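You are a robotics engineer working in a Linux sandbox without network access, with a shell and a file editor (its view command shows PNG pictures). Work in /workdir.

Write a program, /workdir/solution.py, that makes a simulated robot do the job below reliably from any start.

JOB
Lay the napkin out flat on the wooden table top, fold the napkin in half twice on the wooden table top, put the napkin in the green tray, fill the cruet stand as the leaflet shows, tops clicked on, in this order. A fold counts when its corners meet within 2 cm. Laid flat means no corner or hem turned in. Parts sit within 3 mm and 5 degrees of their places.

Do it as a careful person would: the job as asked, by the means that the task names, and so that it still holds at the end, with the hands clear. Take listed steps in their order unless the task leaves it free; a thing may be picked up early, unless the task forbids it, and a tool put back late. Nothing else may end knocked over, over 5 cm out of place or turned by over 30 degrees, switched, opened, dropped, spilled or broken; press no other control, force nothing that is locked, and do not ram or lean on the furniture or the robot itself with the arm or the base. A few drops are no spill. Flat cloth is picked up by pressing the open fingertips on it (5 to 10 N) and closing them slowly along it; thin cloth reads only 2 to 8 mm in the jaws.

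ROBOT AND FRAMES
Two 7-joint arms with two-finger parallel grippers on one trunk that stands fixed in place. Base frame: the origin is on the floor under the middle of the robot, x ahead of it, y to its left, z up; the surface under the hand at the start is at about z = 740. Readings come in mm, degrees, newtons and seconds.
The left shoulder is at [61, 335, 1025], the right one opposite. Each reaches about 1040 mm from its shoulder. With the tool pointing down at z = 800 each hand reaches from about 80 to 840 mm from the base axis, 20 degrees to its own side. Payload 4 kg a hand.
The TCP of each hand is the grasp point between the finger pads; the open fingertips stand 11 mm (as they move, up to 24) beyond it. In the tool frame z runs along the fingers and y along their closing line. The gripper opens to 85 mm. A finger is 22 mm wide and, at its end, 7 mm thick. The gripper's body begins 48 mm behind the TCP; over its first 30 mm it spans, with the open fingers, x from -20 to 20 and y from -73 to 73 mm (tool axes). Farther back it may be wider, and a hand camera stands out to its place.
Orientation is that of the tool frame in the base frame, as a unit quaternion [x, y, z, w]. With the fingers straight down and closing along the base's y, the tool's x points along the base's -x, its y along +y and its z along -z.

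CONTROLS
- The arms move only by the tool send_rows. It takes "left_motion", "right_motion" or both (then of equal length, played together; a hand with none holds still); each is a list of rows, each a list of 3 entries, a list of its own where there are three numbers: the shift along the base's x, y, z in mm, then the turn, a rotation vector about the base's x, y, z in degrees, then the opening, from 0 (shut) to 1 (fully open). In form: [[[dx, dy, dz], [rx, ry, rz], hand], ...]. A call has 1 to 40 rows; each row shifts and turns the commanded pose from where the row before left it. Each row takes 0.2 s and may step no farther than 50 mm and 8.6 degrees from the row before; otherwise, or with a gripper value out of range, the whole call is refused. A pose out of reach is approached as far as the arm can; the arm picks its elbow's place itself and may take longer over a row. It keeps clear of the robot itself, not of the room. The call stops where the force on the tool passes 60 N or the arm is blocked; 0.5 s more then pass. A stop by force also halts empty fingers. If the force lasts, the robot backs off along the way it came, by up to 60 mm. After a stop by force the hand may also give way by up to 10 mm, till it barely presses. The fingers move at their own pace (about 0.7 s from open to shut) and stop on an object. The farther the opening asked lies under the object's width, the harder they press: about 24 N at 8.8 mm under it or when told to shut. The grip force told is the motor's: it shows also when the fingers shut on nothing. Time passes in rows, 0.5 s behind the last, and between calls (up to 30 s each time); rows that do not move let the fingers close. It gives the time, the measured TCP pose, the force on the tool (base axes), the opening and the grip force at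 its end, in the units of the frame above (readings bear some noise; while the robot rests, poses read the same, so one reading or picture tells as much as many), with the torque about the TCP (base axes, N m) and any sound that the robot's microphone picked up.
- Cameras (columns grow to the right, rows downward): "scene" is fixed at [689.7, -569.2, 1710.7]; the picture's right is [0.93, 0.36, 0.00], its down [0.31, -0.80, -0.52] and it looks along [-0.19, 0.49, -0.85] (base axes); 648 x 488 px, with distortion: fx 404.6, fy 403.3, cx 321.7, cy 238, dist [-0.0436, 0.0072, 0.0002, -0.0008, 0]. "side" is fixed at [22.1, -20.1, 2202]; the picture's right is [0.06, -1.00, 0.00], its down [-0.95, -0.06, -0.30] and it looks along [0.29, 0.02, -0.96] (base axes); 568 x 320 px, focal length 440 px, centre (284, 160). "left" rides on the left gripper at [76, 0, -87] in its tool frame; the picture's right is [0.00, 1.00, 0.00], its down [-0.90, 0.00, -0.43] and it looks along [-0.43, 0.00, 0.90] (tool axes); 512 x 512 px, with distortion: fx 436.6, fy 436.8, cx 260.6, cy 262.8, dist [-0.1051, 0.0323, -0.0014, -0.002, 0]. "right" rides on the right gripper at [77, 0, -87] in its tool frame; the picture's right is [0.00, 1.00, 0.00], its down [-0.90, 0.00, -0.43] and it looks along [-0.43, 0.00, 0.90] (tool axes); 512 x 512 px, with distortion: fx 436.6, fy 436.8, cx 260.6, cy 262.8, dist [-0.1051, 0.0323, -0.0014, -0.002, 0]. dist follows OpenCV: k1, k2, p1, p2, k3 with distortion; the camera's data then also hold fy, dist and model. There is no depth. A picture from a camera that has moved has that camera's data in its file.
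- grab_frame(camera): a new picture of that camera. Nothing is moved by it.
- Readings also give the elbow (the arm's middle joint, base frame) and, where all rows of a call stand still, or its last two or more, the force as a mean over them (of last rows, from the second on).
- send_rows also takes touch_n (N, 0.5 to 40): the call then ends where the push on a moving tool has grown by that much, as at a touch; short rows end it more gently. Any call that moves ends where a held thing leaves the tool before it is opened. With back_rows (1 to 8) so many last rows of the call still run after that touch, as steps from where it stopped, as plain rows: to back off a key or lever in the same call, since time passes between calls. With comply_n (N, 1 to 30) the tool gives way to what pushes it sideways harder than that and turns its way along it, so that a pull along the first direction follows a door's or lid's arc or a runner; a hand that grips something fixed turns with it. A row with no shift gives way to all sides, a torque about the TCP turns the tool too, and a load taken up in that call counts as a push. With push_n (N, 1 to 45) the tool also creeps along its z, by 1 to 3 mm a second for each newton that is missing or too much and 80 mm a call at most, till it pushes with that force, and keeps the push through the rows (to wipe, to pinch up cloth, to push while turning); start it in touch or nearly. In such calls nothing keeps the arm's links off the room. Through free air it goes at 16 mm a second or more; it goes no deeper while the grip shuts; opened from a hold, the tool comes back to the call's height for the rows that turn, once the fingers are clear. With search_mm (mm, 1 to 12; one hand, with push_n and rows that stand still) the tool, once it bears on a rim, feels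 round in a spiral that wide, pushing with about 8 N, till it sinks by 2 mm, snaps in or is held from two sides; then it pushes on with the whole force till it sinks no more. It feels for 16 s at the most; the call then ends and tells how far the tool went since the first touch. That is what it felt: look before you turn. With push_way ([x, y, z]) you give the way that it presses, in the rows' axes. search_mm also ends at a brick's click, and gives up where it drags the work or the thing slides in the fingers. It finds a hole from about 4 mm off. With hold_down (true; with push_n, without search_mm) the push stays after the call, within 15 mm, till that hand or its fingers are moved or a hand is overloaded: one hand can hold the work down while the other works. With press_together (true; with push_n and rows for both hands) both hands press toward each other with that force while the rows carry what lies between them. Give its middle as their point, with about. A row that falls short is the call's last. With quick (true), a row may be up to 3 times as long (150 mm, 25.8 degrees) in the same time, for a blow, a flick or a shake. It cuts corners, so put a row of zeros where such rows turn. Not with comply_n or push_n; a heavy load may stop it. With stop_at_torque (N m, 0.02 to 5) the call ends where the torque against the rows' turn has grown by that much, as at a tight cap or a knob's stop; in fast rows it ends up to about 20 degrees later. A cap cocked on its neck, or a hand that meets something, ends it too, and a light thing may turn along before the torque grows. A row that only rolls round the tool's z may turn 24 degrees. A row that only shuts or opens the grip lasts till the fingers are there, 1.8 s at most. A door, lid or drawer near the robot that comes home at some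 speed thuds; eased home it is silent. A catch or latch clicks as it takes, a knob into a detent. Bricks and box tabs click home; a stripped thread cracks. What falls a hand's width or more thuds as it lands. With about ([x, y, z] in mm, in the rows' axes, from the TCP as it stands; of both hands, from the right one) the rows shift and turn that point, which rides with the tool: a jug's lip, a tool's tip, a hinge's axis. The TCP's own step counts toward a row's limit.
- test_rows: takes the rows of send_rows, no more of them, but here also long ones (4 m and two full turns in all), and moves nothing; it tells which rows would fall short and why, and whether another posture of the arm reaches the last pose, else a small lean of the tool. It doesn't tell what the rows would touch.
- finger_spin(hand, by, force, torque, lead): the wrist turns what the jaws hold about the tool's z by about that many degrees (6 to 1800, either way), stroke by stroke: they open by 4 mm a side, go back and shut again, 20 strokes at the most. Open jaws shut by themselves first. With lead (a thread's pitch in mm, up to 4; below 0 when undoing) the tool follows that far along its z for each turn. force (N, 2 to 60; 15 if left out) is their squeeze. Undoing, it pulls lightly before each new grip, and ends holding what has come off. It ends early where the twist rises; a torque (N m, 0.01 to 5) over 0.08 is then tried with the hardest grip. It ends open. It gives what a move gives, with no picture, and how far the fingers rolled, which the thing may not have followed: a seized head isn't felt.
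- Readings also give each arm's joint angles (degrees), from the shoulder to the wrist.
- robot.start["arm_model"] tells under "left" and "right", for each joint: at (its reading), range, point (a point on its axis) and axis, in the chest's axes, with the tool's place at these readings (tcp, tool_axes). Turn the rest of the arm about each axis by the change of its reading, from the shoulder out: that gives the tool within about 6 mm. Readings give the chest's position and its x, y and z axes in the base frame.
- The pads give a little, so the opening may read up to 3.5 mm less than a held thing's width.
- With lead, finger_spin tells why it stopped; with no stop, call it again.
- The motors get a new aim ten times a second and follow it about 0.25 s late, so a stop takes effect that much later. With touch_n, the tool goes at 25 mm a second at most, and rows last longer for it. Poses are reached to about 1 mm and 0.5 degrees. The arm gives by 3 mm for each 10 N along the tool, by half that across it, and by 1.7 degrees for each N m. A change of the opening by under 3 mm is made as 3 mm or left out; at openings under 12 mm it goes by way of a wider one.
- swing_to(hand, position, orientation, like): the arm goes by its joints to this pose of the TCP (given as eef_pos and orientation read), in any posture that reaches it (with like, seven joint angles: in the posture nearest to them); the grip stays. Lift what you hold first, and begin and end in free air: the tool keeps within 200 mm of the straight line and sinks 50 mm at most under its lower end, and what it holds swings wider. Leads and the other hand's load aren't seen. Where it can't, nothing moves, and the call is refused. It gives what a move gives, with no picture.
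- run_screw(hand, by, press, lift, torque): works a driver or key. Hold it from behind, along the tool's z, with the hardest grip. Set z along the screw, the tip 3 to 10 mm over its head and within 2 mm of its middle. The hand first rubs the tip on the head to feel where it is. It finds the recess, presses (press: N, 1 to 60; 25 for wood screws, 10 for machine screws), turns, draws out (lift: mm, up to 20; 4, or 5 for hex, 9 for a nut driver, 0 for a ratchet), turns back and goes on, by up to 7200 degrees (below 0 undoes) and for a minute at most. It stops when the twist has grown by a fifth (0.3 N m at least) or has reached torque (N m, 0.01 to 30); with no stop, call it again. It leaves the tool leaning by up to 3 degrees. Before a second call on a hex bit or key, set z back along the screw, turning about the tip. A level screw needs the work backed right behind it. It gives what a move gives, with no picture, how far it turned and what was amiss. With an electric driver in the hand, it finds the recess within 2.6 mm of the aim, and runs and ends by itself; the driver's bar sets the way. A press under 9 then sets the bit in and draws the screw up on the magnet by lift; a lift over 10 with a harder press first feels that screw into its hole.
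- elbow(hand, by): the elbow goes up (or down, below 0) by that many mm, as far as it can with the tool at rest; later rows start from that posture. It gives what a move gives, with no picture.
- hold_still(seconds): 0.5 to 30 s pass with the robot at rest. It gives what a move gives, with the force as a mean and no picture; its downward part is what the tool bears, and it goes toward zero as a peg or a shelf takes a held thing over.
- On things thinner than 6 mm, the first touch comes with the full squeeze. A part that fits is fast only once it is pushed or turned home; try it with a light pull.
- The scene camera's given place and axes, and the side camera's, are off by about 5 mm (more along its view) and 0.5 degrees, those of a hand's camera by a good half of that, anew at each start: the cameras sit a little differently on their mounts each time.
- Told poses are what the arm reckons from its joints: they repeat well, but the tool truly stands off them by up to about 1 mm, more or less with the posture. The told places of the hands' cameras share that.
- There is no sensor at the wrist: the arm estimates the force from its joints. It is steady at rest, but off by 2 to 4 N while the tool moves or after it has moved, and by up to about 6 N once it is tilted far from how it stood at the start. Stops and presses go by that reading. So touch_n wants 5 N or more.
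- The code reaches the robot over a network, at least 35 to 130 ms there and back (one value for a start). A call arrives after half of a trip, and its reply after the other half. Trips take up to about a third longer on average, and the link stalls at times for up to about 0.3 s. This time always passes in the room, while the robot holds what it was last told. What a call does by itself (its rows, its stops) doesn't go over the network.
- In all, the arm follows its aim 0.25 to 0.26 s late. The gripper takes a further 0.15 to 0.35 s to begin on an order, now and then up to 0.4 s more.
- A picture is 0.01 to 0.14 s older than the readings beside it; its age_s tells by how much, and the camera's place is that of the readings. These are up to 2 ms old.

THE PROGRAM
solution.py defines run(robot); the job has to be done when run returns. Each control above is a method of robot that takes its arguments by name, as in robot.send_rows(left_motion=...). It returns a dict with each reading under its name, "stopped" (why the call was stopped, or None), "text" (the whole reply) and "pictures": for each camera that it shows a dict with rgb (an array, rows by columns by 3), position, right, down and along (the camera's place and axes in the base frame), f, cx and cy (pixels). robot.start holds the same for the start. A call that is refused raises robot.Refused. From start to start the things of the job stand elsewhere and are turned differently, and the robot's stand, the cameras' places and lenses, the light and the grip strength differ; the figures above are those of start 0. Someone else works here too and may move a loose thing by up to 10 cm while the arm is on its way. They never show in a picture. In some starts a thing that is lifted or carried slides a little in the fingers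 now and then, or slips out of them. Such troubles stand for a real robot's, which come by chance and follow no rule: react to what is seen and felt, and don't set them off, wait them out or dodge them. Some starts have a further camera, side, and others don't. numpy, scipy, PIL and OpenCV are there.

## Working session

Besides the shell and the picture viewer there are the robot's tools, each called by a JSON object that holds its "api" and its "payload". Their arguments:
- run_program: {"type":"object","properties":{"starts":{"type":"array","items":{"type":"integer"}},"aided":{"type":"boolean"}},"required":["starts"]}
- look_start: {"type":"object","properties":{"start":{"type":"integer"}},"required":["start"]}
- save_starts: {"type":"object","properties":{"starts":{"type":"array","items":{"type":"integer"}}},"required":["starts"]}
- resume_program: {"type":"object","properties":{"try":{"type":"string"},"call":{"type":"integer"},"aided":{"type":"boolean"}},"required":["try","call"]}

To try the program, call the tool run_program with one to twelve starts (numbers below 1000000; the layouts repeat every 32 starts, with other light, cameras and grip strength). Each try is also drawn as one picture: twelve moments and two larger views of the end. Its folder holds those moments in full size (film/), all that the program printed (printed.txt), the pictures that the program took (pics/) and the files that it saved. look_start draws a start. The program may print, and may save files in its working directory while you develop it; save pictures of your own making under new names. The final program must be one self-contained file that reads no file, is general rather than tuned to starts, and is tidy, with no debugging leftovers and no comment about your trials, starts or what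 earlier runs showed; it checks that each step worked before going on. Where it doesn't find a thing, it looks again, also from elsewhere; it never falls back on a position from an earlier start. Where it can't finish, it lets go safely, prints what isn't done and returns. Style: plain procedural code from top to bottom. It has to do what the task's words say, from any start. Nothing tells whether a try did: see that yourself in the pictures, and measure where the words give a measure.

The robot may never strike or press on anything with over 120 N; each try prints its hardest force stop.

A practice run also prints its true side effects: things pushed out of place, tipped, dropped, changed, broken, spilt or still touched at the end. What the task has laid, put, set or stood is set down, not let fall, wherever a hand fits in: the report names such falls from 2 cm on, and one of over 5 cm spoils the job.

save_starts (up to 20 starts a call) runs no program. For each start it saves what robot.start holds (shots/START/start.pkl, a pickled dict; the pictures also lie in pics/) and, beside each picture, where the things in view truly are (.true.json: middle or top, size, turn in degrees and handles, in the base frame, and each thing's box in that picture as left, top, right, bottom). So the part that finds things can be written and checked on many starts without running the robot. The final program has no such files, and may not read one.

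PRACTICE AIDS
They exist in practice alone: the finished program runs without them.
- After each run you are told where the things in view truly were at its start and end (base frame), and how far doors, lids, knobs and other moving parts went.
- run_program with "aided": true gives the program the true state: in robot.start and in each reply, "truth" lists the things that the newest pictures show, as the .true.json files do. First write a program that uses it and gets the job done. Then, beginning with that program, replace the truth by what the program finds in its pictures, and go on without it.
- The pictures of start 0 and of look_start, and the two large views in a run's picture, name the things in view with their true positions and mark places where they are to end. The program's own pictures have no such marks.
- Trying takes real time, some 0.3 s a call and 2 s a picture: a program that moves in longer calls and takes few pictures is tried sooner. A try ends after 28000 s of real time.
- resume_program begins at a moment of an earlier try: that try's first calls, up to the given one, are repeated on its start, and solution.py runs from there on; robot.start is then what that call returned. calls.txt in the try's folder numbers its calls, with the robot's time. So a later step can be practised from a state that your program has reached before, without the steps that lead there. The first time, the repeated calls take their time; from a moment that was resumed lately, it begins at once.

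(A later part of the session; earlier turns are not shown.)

View /workdir/view/a.png

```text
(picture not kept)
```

```bash
cd /workdir; cat dev/p7_napkin.py
```

```text
# ---------------------------------------------------------------- handling the napkin

SIDE = {"left": 1, "right": -1}
FINGERS = 24.0
# Where the fingers pinch a corner: along the hem between the hands, and in from it.
CORNER_PINCH = [37.0, 15.0]
PINCH_WIDTH = 44
# The corners of a fold have to lie closer together than this, as the outline shows them.
CORNERS_MEET = 18.0
# How the flap's hinge runs to the hem when the strip's end is stood up, and the least that the jaws read on two layers.
FLAP_ANGLE, TWO_LAYERS = 60.0, 1.4
# The heading, from the tray's own, along which the napkin is drawn in: near the tray's diagonal, but clear of the leaflet.
TRAY_APPROACH = 122.0
MOST_PASSES, MOST_FOLDS = 20, 8


def near_edge():
    return state["board"]["foot"][0] + TABLE_MIDDLE[0] - TABLE_SIZE[0] / 2


def far_edge(y):
    """How far from the robot the spread napkin can lie before it meets the leaflet."""
    x, far_hem = 900.0, np.array([(0, y + side * NAPKIN / 2, TABLE) for side in (1, -1)])
    while local(state["leaflet"], far_hem + [x, 0, 0])[:, 0].max() > 0:
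        x -= 4
    return x


def work_middle():
    """The middle of the free strip between the board, the tray, the leaflet and the table's near edge."""
    board, tray = state["board"]["foot"], state["tray"]
    tray_side = tray["foot"][1] - TRAY[0] / np.sqrt(2) * np.cos(np.radians(abs(wrap(tray["yaw"], 90)) - 45))
    y = (board[1] + BOARD[1] / 2 + tray_side) / 2
    return np.array([min(max(470.0, near_edge() + NAPKIN / 2 + 55), far_edge(y) - NAPKIN / 2 - 40), y])


def see_napkin(place, z=TABLE + 1):
    """The whole napkin as the left camera sees it from above; it is searched for if it is not at the place."""
    if distance(position("right"), REST["right"]) > 5:
        rest("right")
    elsewhere = [work_middle() + offset for offset in ((0, 0), (0, 300), (0, -200))]
    for _ in range(7):
        picture = view_from("left", place - [45, 0], 520, 0.0)
        shape = napkin_shape([picture], place, z)
        if shape is None:
            place = elsewhere[0]
            elsewhere = elsewhere[1:] + [place]
            continue
        shape["picture"] = picture
        middle = (shape["outline"].min(0) + shape["outline"].max(0)) / 2
        around = np.c_[shape["outline"], 0 * shape["outline"][:, 0] + z][:, None] + np.mgrid[-9:10:18, -9:10:18, :1].reshape(3, -1).T
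        if distance(middle, place) < 25 or distance(middle, place) < 90 and sample(picture["clear"], project(picture, around)).min() > 0.5:
            return shape
        place = middle
    raise Unfinished("the napkin was not found")


def tip_pose(hand, tip, yaw, pitch=0.0, roll=0.0, fingers=FINGERS):
    """The pose with the fingertips' lowest edge at a point, leaning as much more as the arm's reach asks."""
    way = outward = direction(bearing(hand, tip))
    if abs(direction(yaw) @ outward) > 0.6 and tip[2] < TABLE + 40:
        way = direction(yaw)
    elif tip[0] < 420 and tip[2] > TABLE + 120 and distance(tip, SHOULDER[hand]) < 520:
        way = direction(0)
    for more in sorted(range(-48, 49, 2), key=abs) + [0]:
        axes = tool_axes(yaw, direction(yaw) * pitch + direction(yaw + 90) * roll + way * more)
        point = tip - axes[:, 2] * fingers + UP * 11 * abs(axes[2, 0])
        if wrist_in_range(hand, point, axes):
            break
    return point, axes


def fingertips(hand):
    return position(hand) + orientation(hand)[:, 2] * FINGERS


def pair_at(middle, z, angle, span, turns, fingers=FINGERS):
    """Poses of both hands, `span` apart on a line that runs toward the left one; turns are (yaw off the line, pitch, roll)."""
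    return {hand: tip_pose(hand, at_height(middle + direction(angle) * SIDE[hand] * span / 2, z),
                           angle + turns[hand][0], *turns[hand][1:], fingers=fingers) for hand in turns}


def gap_between(poses, width):
    balls = hand_balls(width)
    left, right = (poses[hand][0] + balls[:, :3] @ poses[hand][1].T for hand in HANDS)
    return float((np.linalg.norm(left[:, None] - right, axis=2) - balls[:, 3] - balls[:, 3:]).min())


def strain(hand, pose, width):
    """How awkward a pose is for an arm: its lean, its wrist's turn and how near it comes to things."""
    yaw, lean = yaw_and_lean(pose[1])
    swing = abs(wrap(yaw - bearing(hand, pose[0])))
    return (np.linalg.norm(lean) / 12 + max(swing - 130, 0) ** 2 / 150 + max(5 - hand_room([pose], width), 0)
            + 50 * (not wrist_in_range(hand, *pose)))


def plan_pair(stages, span, yaws, width, roll=0.0):
    """The least awkward turns for both hands through stages (middle, z, angle), the first of them on the cloth, and their cost."""
    options = {hand: [] for hand in HANDS}
    for hand in HANDS:
        for yaw in yaws[hand]:
            for pitch in range(-24, 25, 6):
                turns = (yaw, pitch, roll * np.sin(np.radians(yaw + 90)))
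                poses = [pair_at(*stage, span, {hand: turns})[hand] for stage in stages]
                askew = abs(poses[0][1][2, 1]) * 57 - abs(roll)
                cost = np.mean([strain(hand, pose, width * (pose is poses[0])) for pose in poses]) + abs(askew)
                options[hand].append((cost, turns, poses))
    plans = [(left[0] + right[0] + max(38 - min(gap_between(dict(zip(HANDS, poses)), width) for poses in zip(left[2], right[2])), 0) / 4,
              {"left": left[1], "right": right[1]}) for left in options["left"] for right in options["right"]]
    return min(plans, key=lambda plan: plan[0])


def come_over(poses, width, height):
    """Brings the hands to a height over poses, round each other and the things. False if the arms cannot get there."""
    over = {hand: (point + UP * height, axes) for hand, (point, axes) in poses.items()}
    ways = []
    for hand in poses:
        state["grip"][hand] = width
        raise_elbow(hand)
    for level, aside in ((0, 0), (910, 0), (910, 70), (910, 150), (980, 150), (980, 240)):
        stops = [{hand: eased(hand, at_height(point + [0, SIDE[hand] * aside, 0], max(point[2], level)), axes)
                  for hand, (point, axes) in ends.items()}
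                 for ends in ({hand: (position(hand), orientation(hand)) for hand in poses}, over)]
        paths = route(stops + [over], 42)
        room = min(hand_room(path, width) for path in paths.values())
        if len(poses) == 2:
            room = min(room, *(gap_between(dict(zip(paths, both)), width) - 30 for both in zip(*paths.values())))
        ways.append((-min(room, 12) // 3, len(ways), paths))
    for _, _, paths in sorted(ways):
        if in_reach({hand: paths[hand] + [poses[hand]] for hand in poses}):
            return not follow(paths)
    return False


def holding(hands=HANDS):
    return all(opening(hand) > 0.7 for hand in hands)


def clear_off(hands=HANDS):
    """Opens the fingers a little and lifts them off the cloth."""
    set_grip(hands, [12, 24])
    follow(path_to({hand: eased(hand, position(hand) + UP * 90, orientation(hand)) for hand in hands}, 25))


def slide_fingers(ways, widths, force):
    """Takes pressed fingers through openings while each hand moves its way by half of the change, so one finger stays put."""
    start = state["grip"][next(iter(ways))]
    steps = np.abs(np.diff([start, *widths])) / 2
    state["grip"].update({hand: float(widths[-1]) for hand in ways})
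    send({f"{hand}_motion": [[[*(way * step).tolist(), 0.0], [0.0, 0.0, 0.0], float(width) / FULL_OPENING]
                             for step, width in zip(steps, widths)] for hand, way in ways.items()}, push_n=force)


def pinch_up(poses, width, way=np.zeros(2), force=8):
    """Presses the open fingertips on the cloth under them and closes them along it."""
    hands = list(poses)
    follow(path_to({hand: (point - axes[:, 2] * 6, axes) for hand, (point, axes) in poses.items()}, 8), touch_n=12)
    set_grip(hands, [width] * (force - 1), push_n=force)
    slide_fingers({hand: way for hand in hands}, np.linspace(width, 0, 6)[1:], force - 1)
    shift(hands, UP * 12, 10)


def pinch(poses, width, way=np.zeros(2)):
    """Pinches the cloth at the poses, wider where it slides out. True if each hand then holds it; if not, all have let go."""
    if not come_over(poses, width, 50):
        return False
    pinch_up(poses, width, way)
    missed = {hand: pose for hand, pose in poses.items() if not holding([hand])}
    if missed:
        set_grip(missed, [width + 10])
        pinch_up(missed, width + 10, way)
    held = holding(poses)
    if not held:
        clear_off(list(poses))
    return held


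def lay_down(start, end, floor, hang, angle, span, turns):
    """Lowers hanging cloth along a curve that brushes its hem back on the table and keeps it drawn out behind the hands."""
    shares = np.linspace(0, 1, int(distance(start, end) / 13))
    heights = floor + 6 + hang * (1 - shares ** 1.6) + 24 * np.maximum(1 - shares / 0.2, 0) ** 2
    stops = [pair_at(start + (end - start) * share, z, angle, span, turns) for share, z in zip(shares, heights)]
    follow(route(stops[:1], 20))
    if follow(route(stops[1:])):
        follow(route(stops[-1:], 15), touch_n=15)


def laying_line(way):
    """Where the hands begin and end as they lay the napkin down away from the robot (1) or toward it (-1)."""
    x, y = work_middle()
    end = x + NAPKIN / 2 - CORNER_PINCH[1] if way > 0 else max(near_edge() + 34, 245)
    start = max(end - 390, 235) if way > 0 else min(end + 390, far_edge(y) - 8)
    return np.array([start, y]), np.array([end, y])


def hold_at(shape, point, along, inward, worth, red=None):
    """A place to pinch along a hem. It is worth less where the cloth is not flat: layers that are pinched together cling."""
    patch = point + np.mgrid[-30:31:4, -13:-2:5].reshape(2, -1).T @ np.array([along, inward])
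    return {"point": point, "along": along, "inward": inward, "red": red, "worth": worth - 0.09 * max(bulge(shape, patch) - 4, 0)}


def possible_holds(shape):
    """Corners and stretches of the outline, each as held for the hem that leaves it anticlockwise and for the one that leaves clockwise."""
    holds, line = [], shape["outline"]
    for corner in true_corners(shape):
        if corner["score"] > 0.27:
            holds.append([hold_at(shape, corner["point"] + CORNER_PINCH @ corner["hems"][::sense], *corner["hems"][::sense],
                                  0.75 + min(corner["score"], 0.6) / 2, corner["red"][::sense]) for sense in (1, -1)])
    for behind, point, ahead in zip(*(np.roll(line, step, axis=0)[::16] for step in (30, 0, -30))):
        along, middle = unit(ahead - behind), (ahead + behind) / 2
        inward = direction(heading(along) + 90)
        holds.append([hold_at(shape, middle + inward * CORNER_PINCH[1], sense * along, inward, 0.55 - distance(point, middle) / 25)
                      for sense in (1, -1)])
    return holds


def fetch_napkin(shape):
    """Lifts the napkin with one hand off whatever it lies on and lays it lengthwise in the free strip."""
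    ways = []
    for hold, _ in possible_holds(shape):
        on_tray = np.abs(local(state["tray"], at_height(hold["point"], 0))[:2]).max() < TRAY[0] / 2
        tip, worth = at_height(hold["point"], floor_at(hold["point"]) + 5 * on_tray), hold["worth"] + 0.08 * state["random"].normal()
        for hand in HANDS:
            for way in (1, -1):
                yaw = heading(-way * hold["inward"])
                ways.append((strain(hand, tip_pose(hand, tip, yaw), PINCH_WIDTH) + (hand == "right") - 15 * worth, hand, tip, yaw, way))
    _, hand, tip, yaw, way = min(ways, key=lambda entry: entry[0])
    if hand == "right":
        rest("left")
    if pinch({hand: tip_pose(hand, tip, yaw)}, PINCH_WIDTH):
        turns, (start, end) = {hand: (0.0, 0.0, 0.0)}, laying_line(way)
        lifted = tip[:2] + (shape["cells"].mean(0) - tip[:2]) * 0.6
        follow(route([{hand: tip_pose(hand, at_height(lifted, TABLE + 370), yaw)}, pair_at(start, TABLE + 370, 0, 0, turns)], 35))
        lay_down(start, end, TABLE + 10, 335, 0, 0, turns)
        clear_off([hand])


def share_a_hem(first, second):
    """Whether two holds are corners whose stripes tell that one hem runs between them."""
    return bool(first["red"] and second["red"]) and first["red"][0] == second["red"][0] and first["red"][1] != second["red"][1]


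def ways_to_hold(shape):
    """Pairs of places to lift the napkin by, with their worth: best are two of its corners that share a hem."""
    holds, ways = [pair for pair in possible_holds(shape) if max(hold["worth"] for hold in pair) > 0.2], []
    for first, _ in holds:
        for _, second in holds:
            between = second["point"] - first["point"]
            if 135 < np.linalg.norm(between) < NAPKIN - 40 and min(first["worth"], second["worth"]) > 0.2:
                facing = (first["along"] - second["along"]) @ unit(between) / 2
                worth = first["worth"] + second["worth"] + (0.3 + open_share(shape) ** 2) * facing + np.linalg.norm(between) / 1000
                ways.append((worth + 0.35 * share_a_hem(first, second), first, second))
    return ways


def plan_spreading(left, right):
    """How the hands pinch at two places and which way they then draw the napkin out, and the cost of it."""
    between = left["point"] - right["point"]
    plan = {"middle": (left["point"] + right["point"]) / 2, "angle": heading(between), "span": np.linalg.norm(between), "off": {},
            "holds": {"left": left, "right": right}}
    yaws, bulk = {}, 0.0
    for hand, hold in zip(HANDS, (left, right)):
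        swing = wrap(heading(hold["along"]) + SIDE[hand] * 90 - bearing(hand, hold["point"]))
        plan["off"][hand] = np.clip(swing, -135, 135) - swing
        yaws[hand] = [bearing(hand, hold["point"]) + np.clip(swing, -135, 135) - plan["angle"]]
        bulk += hold["inward"] @ direction(heading(hold["along"]) + SIDE[hand] * 90)
    plan["way"] = 1 if bulk < -0.5 else -1
    plan["z"] = max(floor_at(left["point"]), floor_at(right["point"]))
    cost, plan["turns"] = plan_pair([(plan["middle"], plan["z"], plan["angle"])], plan["span"], yaws, PINCH_WIDTH)
    crossed = max(abs(wrap(plan["angle"] - 90)) - 95, 0)
    return cost + sum(map(abs, plan["off"].values())) / 12 + crossed / 8 + 2 * (plan["way"] < 0), plan


def choose_holds(shape, boldness):
    """The best plan to spread the napkin, or None; the bolder, the more of a chance the lesser ones get."""
    ways = [(worth + boldness * state["random"].normal(), first, second) for worth, first, second in ways_to_hold(shape)]
    plans = []
    for worth, first, second in sorted(ways, key=lambda way: -way[0])[:60]:
        for holds in ((first, second), (second, first)):
            if holds[0]["point"][1] > holds[1]["point"][1] - 90 and all(cost > -worth for cost, _ in plans):
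                cost, plan = plan_spreading(*holds)
                plans += [(cost / 15 - worth, plan)] * int(cost < 14)
    return min(plans, key=lambda entry: entry[0])[1] if plans else None


def spread(plan):
< truncated lines 289-291 >
...e"], plan["z"], plan["angle"], span, turns), PINCH_WIDTH):
        return False
    (start, end), angle = laying_line(way), 90 + wrap(plan["angle"] - 90)
    level = {hand: np.array([plan["off"][hand] - 90, 0.0, 0.0]) for hand in HANDS}
    stops = [pair_at(plan["middle"], TABLE + 110, angle, span - 12, turns)]
    for share in (0.25, 0.5, 0.75, 1.0):
        blend = {hand: level[hand] + (1 - share) * (turns[hand] + np.array([plan["angle"] - angle, 0, 0]) - level[hand]) for hand in HANDS}
        stops.append(pair_at(plan["middle"] + (work_middle() - plan["middle"]) * share, TABLE + min(110 + 330 * share, 335),
                             angle + (90 - angle) * share, min(span - 12, span + (205 - span) * share), blend))
    follow(route(stops, 35))
    wide = np.arange(3.0, (276 - distance(*map(fingertips, HANDS))) / 2, 3.0)
    if len(wide) and holding():
        follow({hand: [(position(hand) + [0, SIDE[hand] * step, 0], orientation(hand)) for step in wide] for hand in HANDS}, touch_n=6)
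    span = distance(*map(fingertips, HANDS)) - 4
    lay_down(start, end - [way * 12, 0], TABLE + 30, 254, 90, span, level)
    comb_out(end, way, span, level)
    if span < 255 and share_a_hem(*plan["holds"].values()):
        set_grip(HANDS, [0] * 4, push_n=4)
        slide_fingers({hand: np.array([0.0, SIDE[hand]]) for hand in HANDS}, [13, 28, *[PINCH_WIDTH] * 3], 4)
    clear_off()
    return True


def comb_out(end, way, span, turns):
    """Touches down moving inward and back, which brushes the tips that hang beside the fingers outward on the table."""
    follow(route([pair_at(end - [way * back, 0], TABLE + z, 90, span - narrower, turns)
                  for back, z, narrower in ((14, 24, 10), (22, 7, 36), (22, 7, 36), (0, 7, 0))], 7))


def both_ways(stages, span, yaws, width, roll=0.0):
    """The better of the two ways to share out the ends of a line: its cost, stages and turns."""
    plans = []
    for flip in (0, 180):
        turned = [(middle, z, angle + flip) for middle, z, angle in stages]
        crossed = max(abs(wrap(turned[0][2] - 90)) - 95, 0)
        if crossed < 45:
            cost, turns = plan_pair(turned, span, dict.fromkeys(HANDS, yaws), width, roll * (1 - flip / 90))
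            plans.append((cost + crossed / 8, turned, turns))
    return min(plans, key=lambda plan: plan[0])


def smooth(shape, corners):
    """Draws ridges out of the spread napkin with the open fingertips of both hands, wherever it lies too narrow."""
    pulls = 0
    for first, second, third, fourth in (corners, np.roll(corners, -1, axis=0)):
        for share in (0.18, 0.82):
            ends = [shape["outline"][np.argmin(np.linalg.norm(shape["outline"] - a - (b - a) * share, axis=1))]
                    for a, b in ((fourth, third), (first, second))]
            width, middle = distance(*ends), np.mean(ends, axis=0)
            hems = [end + unit(middle - end) * 9 + np.mgrid[-6:7:3, -6:7:3].reshape(2, -1).T for end in ends]
            if width > NAPKIN - 7 or max(bulge(shape, hem, 60) for hem in hems) > 7:
                continue
            _, ((_, _, angle),), turns = both_ways([(middle, TABLE, heading(ends[0] - ends[1]))], width - 64, (0, 180), FULL_OPENING)
            over, on = (pair_at(middle, TABLE + up, angle, width - 2 * inset, turns, fingertip_reach(FULL_OPENING))
                        for up, inset in ((20, 32), (4, 12)))
            if come_over(over, FULL_OPENING, 25):
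                follow(route([over, on], 10))
                set_grip(HANDS, [FULL_OPENING] * 4, push_n=5)
                step = at_height(direction(angle), 0) * (NAPKIN + 4 - width) / 10
                follow({hand: [(position(hand) + SIDE[hand] * step * count, orientation(hand)) for count in range(1, 6)] for hand in HANDS}, push_n=4)
                shift(HANDS, UP * 45, 25)
                pulls += 1
    return pulls


def on_free_wood(shape):
    line = np.c_[shape["outline"], np.zeros(len(shape["outline"])) + TABLE]
    return board_distance(line[:, :2]).min() > -5 and room_at(line).min() > -5


def lay_flat():
    """Works on the napkin until it lies flat on the wood: it is smoothed while that helps, and else spread anew."""
    before = misses = passes = 0
    while passes < MOST_PASSES:
        shape = see_napkin(work_middle())
        add_relief(shape, view_aslant("left", shape["picture"]))
        corners, sides, stray = as_rectangle(shape)
        share = open_share(shape)
        if before + 0.015 < share < 0.975 and sides.min() > NAPKIN - 60 and stray < 30 and smooth(shape, corners):
            before = share
            continue
        if share > 0.955 and nothing_turned_in(shape) and on_free_wood(shape):
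            return shape
        before, passes = 0, passes + 1
        plan = misses < 2 and choose_holds(shape, 0.04 * min(passes - 1, 4) + 0.12 * misses)
        if plan:
            misses = 0 if spread(plan) else misses + 1
        else:
            fetch_napkin(shape)
            misses = 0
    raise Unfinished("the napkin could not be laid flat")


def folded_to(shape, length, width):
    """Whether the napkin's outline has the size that even layers give."""
    _, sides, stray = as_rectangle(shape)
    excess = np.sort(sides) - [width, width, length, length]
    return stray < 15 and excess.min() > -16 and excess.max() < 14


def corners_meet(shape, loose=0):
    """Whether the twice folded napkin has its corners together. Those that lie apart jut from the outline as steps."""
    corners = np.roll(as_rectangle(shape)[0], -loose, axis=0)
    line = shape["outline"][np.linalg.norm(shape["outline"] - corners[0], axis=1) < 60]
    steps = line[np.argmax(line @ direction(heading(corners[0] - corners[2]) + np.array([-31, 31])), axis=0)] if len(line) else corners[:2]
    return folded_to(shape, NAPKIN / 2, NAPKIN / 2) and distance(*steps) < CORNERS_MEET


def leaning(hand, tip, yaw, lean):
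    """The pose with the fingertips at a point and as much of a lean as the arm's reach allows."""
    for share in np.linspace(1, 0, 13):
        axes = tool_axes(yaw, lean * share)
        if wrist_in_range(hand, tip - axes[:, 2] * FINGERS, axes):
            return tip - axes[:, 2] * FINGERS, axes
    return tip_pose(hand, tip, yaw)


def fold_first(shape):
    """Lifts the flat napkin by its midline and lays it down toward the left, so that the halves lie on each other.

    The left hand keeps hold of the crease's far end. Returns the strip's corners and that hand's pitch on the cloth, or None.
    """
    middle, corners = work_middle(), as_rectangle(shape)[0]
    far, near = (hem_middle(shape["picture"], *corners[pair]) for pair in ([1, 2], [3, 0]))
    centre, span, angle = (far + near) / 2, distance(far, near) - 32, heading(far - near)
    start, end = middle - [0, 145], middle + [0, 120]
    stages = [(centre, TABLE, angle), (start, TABLE + 165, 0), (end, TABLE, 0)]
    _, turns = plan_pair(stages, span, {"left": (0,), "right": (0, 180)}, 38)
    if not pinch(pair_at(*stages[0], span, turns), 38):
        return None
    pitch = yaw_and_lean(orientation("left"))[1] @ direction(angle)
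    follow(route([pair_at(centre - [0, 30], TABLE + 170, angle, span, turns)], 20))
    lay_down(start, end, TABLE, 135, 0, span * 1.02, turns)
    clear_off(["right"])
    move("right", *tip_pose("right", at_height(middle - [60, 130], TABLE + 200), 0))
    strip = napkin_shape([view_from("right", middle - [70, 40], 470, 0.0)], middle + [0, 60])
    if strip and holding(["left"]):
        strip["outline"] = strip["outline"][np.linalg.norm(strip["outline"] - fingertips("left")[:2], axis=1) > 45]
        corners, sides, _ = as_rectangle(strip)
        if np.abs(sides - [NAPKIN, NAPKIN / 2] * 2).max() < 14:
            return corners, pitch
    clear_off(["left"])
    return None


def take_loose_corners(angle, pitch):
    """The left hand stands the strip's far end up as a flap, and the right hand takes both of its loose corners by their faces."""
    hinge, outward, held = direction(angle + 180 - FLAP_ANGLE), direction(angle + 90 - FLAP_ANGLE), fingertips("left")[:2]
    yaw, height = angle - FLAP_ANGLE, 97.0
    foot = held - outward * height
    stops = [{"left": leaning("left", at_height(foot + outward * height * direction(90 * share)[0], TABLE + 6 + height * direction(90 * share)[1]),
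                              angle - FLAP_ANGLE * share, -hinge * (FLAP_ANGLE + pitch) * share)} for share in (1 / 3, 2 / 3, 1)]
    flap = stops[-1]["left"][1] @ turn([0, -pitch, 0])
    point, axes = leaning("right", at_height(foot, TABLE + 6 + height) + flap @ [-10, -8, 122], yaw, hinge * 25)
    state["grip"]["right"] = 60
    if travel("right", *eased("right", point - axes[:, 2] * 70 + UP * 40, axes)):
        return False
    follow(route(stops, 15))
    for deeper in (0, 8):
        follow(route([{"right": (point + axes[:, 2] * depth, axes)} for depth in (-50, deeper)], 15))
        set_grip(["right"], [40, 20, 10, 0, 0])
        if opening("right") > TWO_LAYERS:
            return True
        set_grip(["right"], [60])
    return False


def fold_second(corners, pitch):
    """Carries the strip's far end over to its near end, along a line that neither drags the lower half nor rolls the crease."""
    angle = heading(corners[1] - corners[0])
    along, across = direction(angle), direction(angle + 90)
    if take_loose_corners(angle, pitch):
        span = np.linalg.norm(fingertips("left") - fingertips("right")) - 2
        stops = []
        for far, z, yaw, outward, back in ((150, 138, -90, 58, 0), (90, 78, -130, 50, 18), (25, 17, -165, 38, 35), (10, 11, -170, 35, 35)):
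            right = at_height(corners[0] + along * far + across * 15, TABLE + z)
            stops.append({"left": leaning("left", right + at_height(across * span - along * 3, 0), angle + yaw, -across * outward),
                          "right": leaning("right", right, angle - 90, along * back + across * outward / 6)})
        follow(route(stops, 16))
    set_grip(HANDS, [8, 14])
    follow(path_to({hand: (position(hand) - orientation(hand)[:, 2] * 35, orientation(hand)) for hand in HANDS}, 10))
    clear_off()
    for hand in HANDS:
        rest(hand)
    return see_napkin(corners[0] + (along + across) * NAPKIN / 4)


def locate_tray():
    """Fixes the tray's place from above; it is looked for from farther off if it is not where it was."""
    for away, reach in ((490, 30), (600, 150), (660, 150)):
        near = state["tray"]["foot"][:2]
        tray = find_patch([view_from("left", near, away, 0.0)], "tray", TRAY, TABLE + TRAY[2] - 2, near, reach, range(-45, 45, 5))
        if tray["score"] > 0.45:
            state["tray"] = tray
            return
    raise Unfinished("the tray was not found")


def slide_pressed(place, goal, yaw, width):
    """Slides cloth along the table under the left hand's pressing fingertips, which turn from a yaw to none."""
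    start, end = (tip_pose("left", at_height(xy, TABLE + 14), angle, fingers=fingertip_reach(width)) for xy, angle in ((place, yaw), (goal, 0)))
    if come_over({"left": start}, width, 30):
        move("left", *start, speed=10)
        set_grip(["left"], [width] * 6, push_n=5)
        move("left", at_height(end[0], position("left")[2]), end[1], speed=12, push_n=5)
        shift(["left"], UP * 60, 25)


def slide_to_tray(shape):
    """Slides the folded napkin until its closed corner points into the tray."""
    corners, ahead = as_rectangle(shape)[0], wrap(state["tray"]["yaw"], 90) + TRAY_APPROACH
    goal, angle = state["tray"]["foot"][:2] - direction(ahead) * 275, ahead - heading(corners[2] - corners[0])
    while room_at(at_height(goal + direction(ahead - 90) * NAPKIN / 2.8, TABLE), ["tray"]) < 15:
        goal[0] -= 5
    slide_pressed(corners.mean(0), goal, -angle, FULL_OPENING)
    return see_napkin(goal)


def put_in_tray(shape):
    """Takes the closed corner with one finger on the napkin and one beyond it, and draws it in straight and low over the rim."""
    corners, middle, square = as_rectangle(shape)[0], state["tray"]["foot"][:2], wrap(state["tray"]["yaw"], 90)
    closed = min(corners, key=lambda corner: distance(corner, middle))
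    ahead, width, inset = heading(closed - corners.mean(0)), 60, 50
    start, end = closed - direction(ahead) * inset, middle + direction(square + 137) * 76
    pose = tip_pose("left", at_height(start + direction(ahead) * width / 2, TABLE + 2), ahead - 90, 0, -3, fingertip_reach(width))
    if not pinch({"left": pose}, width, -direction(ahead)):
        return see_napkin(corners.mean(0))
    follow(route([{"left": leaning("left", at_height(start + (end - start) * share, TABLE + z), ahead + (square + 131 - ahead) * share - 90,
                                   -direction(ahead) * back)}
                  for share, z, back in ((0.06, 45, 12), (0.2, 58, 20), (0.45, 58, 20), (0.7, 55, 20), (1, 14, 20))], 14))
    set_grip(["left"], [13, 25, 37, 37])
    withdraw("left", 80)
    return see_napkin(middle, TABLE + 9)


def in_tray(shape):
    line = np.c_[shape["outline"], np.zeros(len(shape["outline"]))]
    return np.abs(local(state["tray"], line)[:, :2]).max() < TRAY[0] / 2 - 6


def uncover_stand():
    """Draws the napkin off the stand, if it lies on it, by a flat place far from it."""
    for _ in range(4):
        shape = see_napkin(work_middle() - [0, 60])
        cells = np.c_[shape["cells"], np.zeros(len(shape["cells"]))]
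        if "stand" in state and (np.abs(local(state["stand"], cells)[:, :2]).max(1) < STAND[0] / 2).sum() < 120:
            return
        add_relief(shape, view_aslant("left", shape["picture"]))
        stand = state.get("stand", state["board"])["foot"][:2]
        hold = max((hold for pair in possible_holds(shape) for hold in pair),
                   key=lambda hold: hold["worth"] + distance(hold["point"], stand) / 300 + min(room_at(at_height(hold["point"], TABLE)), 45) / 30)
        goals = hold["point"] + np.outer(np.arange(10, 120, 10), unit(hold["point"] - stand))
        free = np.cumprod([hand_room([tip_pose("left", at_height(goal, TABLE), 0)], 14, ["stand"]) > 12 for goal in goals])
        slide_pressed(hold["point"], goals[max(free.sum() - 1, 0)], 0, 14)
        if "stand" not in state:
            rest("left")
            survey()
    rest("left")
    survey(["stand"])


def do_napkin():
    """A fold whose corners do not meet is shaken out and made anew."""
    for _ in range(MOST_FOLDS):
        strip = fold_first(lay_flat())
        if not strip:
            continue
        shape = fold_second(*strip)
        if not corners_meet(shape):
            continue
        locate_tray()
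        shape = slide_to_tray(see_napkin(shape["cells"].mean(0)))
        for _ in range(3):
            if distance(shape["cells"].mean(0), state["tray"]["foot"]) > TRAY[0]:
                shape = put_in_tray(shape)
        if in_tray(shape) and corners_meet(shape, 1):
            return
    raise Unfinished("the napkin could not be folded neatly and put in the tray")
```

```bash
cd /workdir; cat dev/p6_cloth.py
```

```text
# ---------------------------------------------------------------- seeing the napkin

# The napkin's side, its stripes and the narrower stripe along each hem.
NAPKIN, STRIPE, HEM_STRIPE = 312.0, 14.65, 9.5


def napkin_shape(pictures, middle, z=TABLE + 1):
    """The napkin as seen from straight above: its outline, anticlockwise, and its cells of one mm. None if not in view."""
    red, places = plan_view(pictures, "red", middle, 360, z, 1)
    free = on_table(places)
    red = (free & (red > 0.5)).astype(np.uint8)
    checks = cv2.morphologyEx(red, cv2.MORPH_CLOSE, disc(31))
    cloth, pale = (plan_view(pictures, name, middle, 360, z, 1)[0] for name in ("cloth", "paleness"))
    cloth = (cloth > 0.5) & (pale > 0.7 * np.median(np.r_[pale[red > 0], 0]))
    rim = cv2.dilate(red, disc(31)) & cloth & (board_distance(places[..., :2]) > 1)
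    count, labels, sizes, _ = cv2.connectedComponentsWithStats(cv2.morphologyEx(checks | rim, cv2.MORPH_OPEN, disc(5)))
    if count < 2 or sizes[1:, cv2.CC_STAT_AREA].max() < 5000:
        return None
    mask = ndimage.binary_fill_holes(labels == 1 + np.argmax(sizes[1:, cv2.CC_STAT_AREA]))
    border = max(cv2.findContours(mask.astype(np.uint8), cv2.RETR_EXTERNAL, cv2.CHAIN_APPROX_NONE)[0], key=len)[:, 0]
    line = ndimage.gaussian_filter1d(places[border[:, 1], border[:, 0], :2], 1.5, axis=0, mode="wrap")
    if cv2.contourArea(line.astype(np.float32), oriented=True) < 0:
        line = line[::-1]
    return {"outline": line, "cells": places[mask][:, :2]}


def add_relief(shape, second):
    """Notes how high the napkin stands everywhere: at that level its checks agree between its picture and a second one."""
    levels, likeness = np.arange(-8.0, 56.0), []
    for z in levels:
        views = [plan_view([picture], "light", shape["cells"].mean(0), 250, TABLE + z, 2)[0] for picture in (shape["picture"], second)]
        one, other = (view - blurred(view, 2.4) for view in views)
        likeness.append(blurred(one * other, 2.4) / np.sqrt((blurred(one ** 2, 2.4) + 2e-4) * (blurred(other ** 2, 2.4) + 2e-4)))
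    shape["relief"] = np.where(np.max(likeness, 0) > 0.55, levels[np.argmax(likeness, 0)], 20).astype(np.float32)
    shape["origin"] = shape["cells"].mean(0) - 250
    shape["relief"] -= min(bulge(shape, shape["cells"][::5], 5), 5)


def bulge(shape, points, percent=85):
    """How high the napkin stands at the highest of some points. A single layer lies flat; a fold stands up as a roll."""
    return float(np.percentile(sample(shape["relief"], (points - shape["origin"])[:, ::-1] / 2), percent))


def corner_match(picture, values, sigma):
    """How well corners (x, y, heading of the first hem) match, for each colouring of the stripes at their two hems."""
    steps = np.arange(2.0, 39.0, 3.0)
    patch = np.stack(np.meshgrid(steps, steps, indexing="ij"), -1).reshape(-1, 2)
    stripes = np.floor((patch - HEM_STRIPE) / STRIPE)
    patterns = np.array([np.array([0.0, 0.4, 1.0])[((stripes + 1 + reds) % 2).sum(1).astype(int)]
                         for reds in ((0, 0), (0, 1), (1, 0), (1, 1))])
    hems = [np.vstack([np.c_[steps, 0 * steps + side], np.c_[0 * steps + side, steps]]) for side in (2.0, -2.0)]
    frames = turn(np.outer(values[:, 2], -UP))[:, :2]
    redness, inside, outside = (
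        sample(softened(picture, name, sigma / 2), project(picture, np.c_[values[:, :2], 0 * values[:, 0] + TABLE + 2][:, None] + points @ frames))
        for name, points in (("redness", patch), ("cloth", hems[0]), ("cloth", hems[1])))
    redness, patterns = (layer - layer.mean(1, keepdims=True) for layer in (redness, patterns))
    likeness = redness @ patterns.T / np.outer(np.linalg.norm(redness, axis=1) + 0.1, np.linalg.norm(patterns, axis=1))
    return likeness * np.maximum((inside - outside).mean(1, keepdims=True), 0)


def corner_near(picture, point, yaw, reach):
    """The best match for a corner of the napkin near a point: its place, its two hems, their colours and its score."""
    guesses = grid_about(point, reach, 3, yaw + np.arange(-20, 21, 5))
    values, score = best_fit(lambda values, sigma: corner_match(picture, values, sigma).max(1), guesses, [1.5, 1.5, 3])
    second_is_red, first_is_red = divmod(int(corner_match(picture, values[None], 1.0).argmax()), 2)
    return {"point": values[:2], "hems": direction(values[2] + np.array([0, 90])).T, "red": (first_is_red, second_is_red), "score": score}


def true_corners(shape):
    """The corners of the outline, each with how well it has the stripes of the napkin's own corners."""
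    line = shape["outline"]
    ahead, behind = (np.roll(line, step, axis=0) - line for step in (-22, 22))
    angle = (heading(behind.T) - heading(ahead.T)) % 360
    sharpest = np.nonzero((angle == ndimage.minimum_filter1d(angle, 31, mode="wrap")) & (angle < 135))[0]
    return [corner_near(shape["picture"], line[index], heading(ahead[index]) + angle[index] / 2 - 45, 6) for index in sharpest]


def as_rectangle(shape):
    """Straight lines through the outline's four sides: their corners, anticlockwise from the near right, their lengths and its worst stray."""
    line = shape["outline"]
    corners = cv2.boxPoints(cv2.minAreaRect(line.astype(np.float32))).astype(float)
    corners = corners[np.argsort(heading((corners - corners.mean(0)).T))]
    for _ in range(3):
        sides = []
        for first, second in zip(corners, np.roll(corners, -1, axis=0)):
            along = unit(second - first)
            share, off = (line - first) @ along / distance(first, second), (line - first) @ [-along[1], along[0]]
            near = line[(share > 0.08) & (share < 0.92) & (np.abs(off) < 40)]
            vx, vy, x, y = cv2.fitLine(np.vstack([near, first, second]).astype(np.float32), cv2.DIST_HUBER, 2, 0.01, 0.01)[:, 0]
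            sides.append([vy, -vx, vy * x - vx * y])
        corners = np.array([np.linalg.lstsq(pair[:, :2], pair[:, 2], rcond=None)[0]
                            for pair in np.stack([np.roll(sides, 1, axis=0), sides], 1)])
    stray = max(abs(cv2.pointPolygonTest(corners.astype(np.float32), point.tolist(), True)) for point in line[::3])
    gaps = np.linalg.norm(line[:, None] - corners, axis=2).min(0)
    return corners, np.linalg.norm(np.roll(corners, -1, axis=0) - corners, axis=1), max(stray, gaps.max() - 3)


def open_share(shape):
    return len(shape["cells"]) / NAPKIN ** 2


def nothing_turned_in(shape):
    """Whether the spread napkin shows its own corners and hems. Opposite hems differ in colour; one turned in shows the wrong one."""
    rough = as_rectangle(shape)[0]
    corners = [corner_near(shape["picture"], point, heading(after - point), 9) for point, after in zip(rough, np.roll(rough, -1, axis=0))]
    points, reds = (np.array([corner[key] for corner in corners]) for key in ("point", "red"))
    colours_fit = all(reds[:, 0] == np.roll(reds[:, 1], -1)) and all(reds[:, 0] != np.roll(reds[:, 0], 2))
    dent = max(cv2.pointPolygonTest(points.astype(np.float32), point.tolist(), True) for point in shape["outline"][::3])
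    shortest = np.linalg.norm(points - np.roll(points, 1, axis=0), axis=1).min()
    return colours_fit and min(corner["score"] for corner in corners) > 0.22 and dent < 11 and shortest > NAPKIN - 16


def hem_middle(picture, first, second):
    """The napkin's own middle on the side from one corner to the next: the nearest place where its stripes change."""
    along, middle = unit(second - first), (first + second) / 2
    offsets, depths = np.arange(-2 * STRIPE, 2 * STRIPE, 0.5), np.arange(3, 3 + 2 * STRIPE)
    places = at_height(middle, TABLE + 1) + offsets[:, None, None] * at_height(along, 0) + depths[:, None] * np.cross(UP, at_height(along, 0))
    profile = sample(softened(picture, "redness", 0.5), project(picture, places)).mean(1)
    reddest = np.angle((profile - profile.mean()) @ np.exp(1j * np.pi * offsets / STRIPE)) * STRIPE / np.pi
    return middle + along * wrap(reddest + STRIPE / 2, STRIPE)
```

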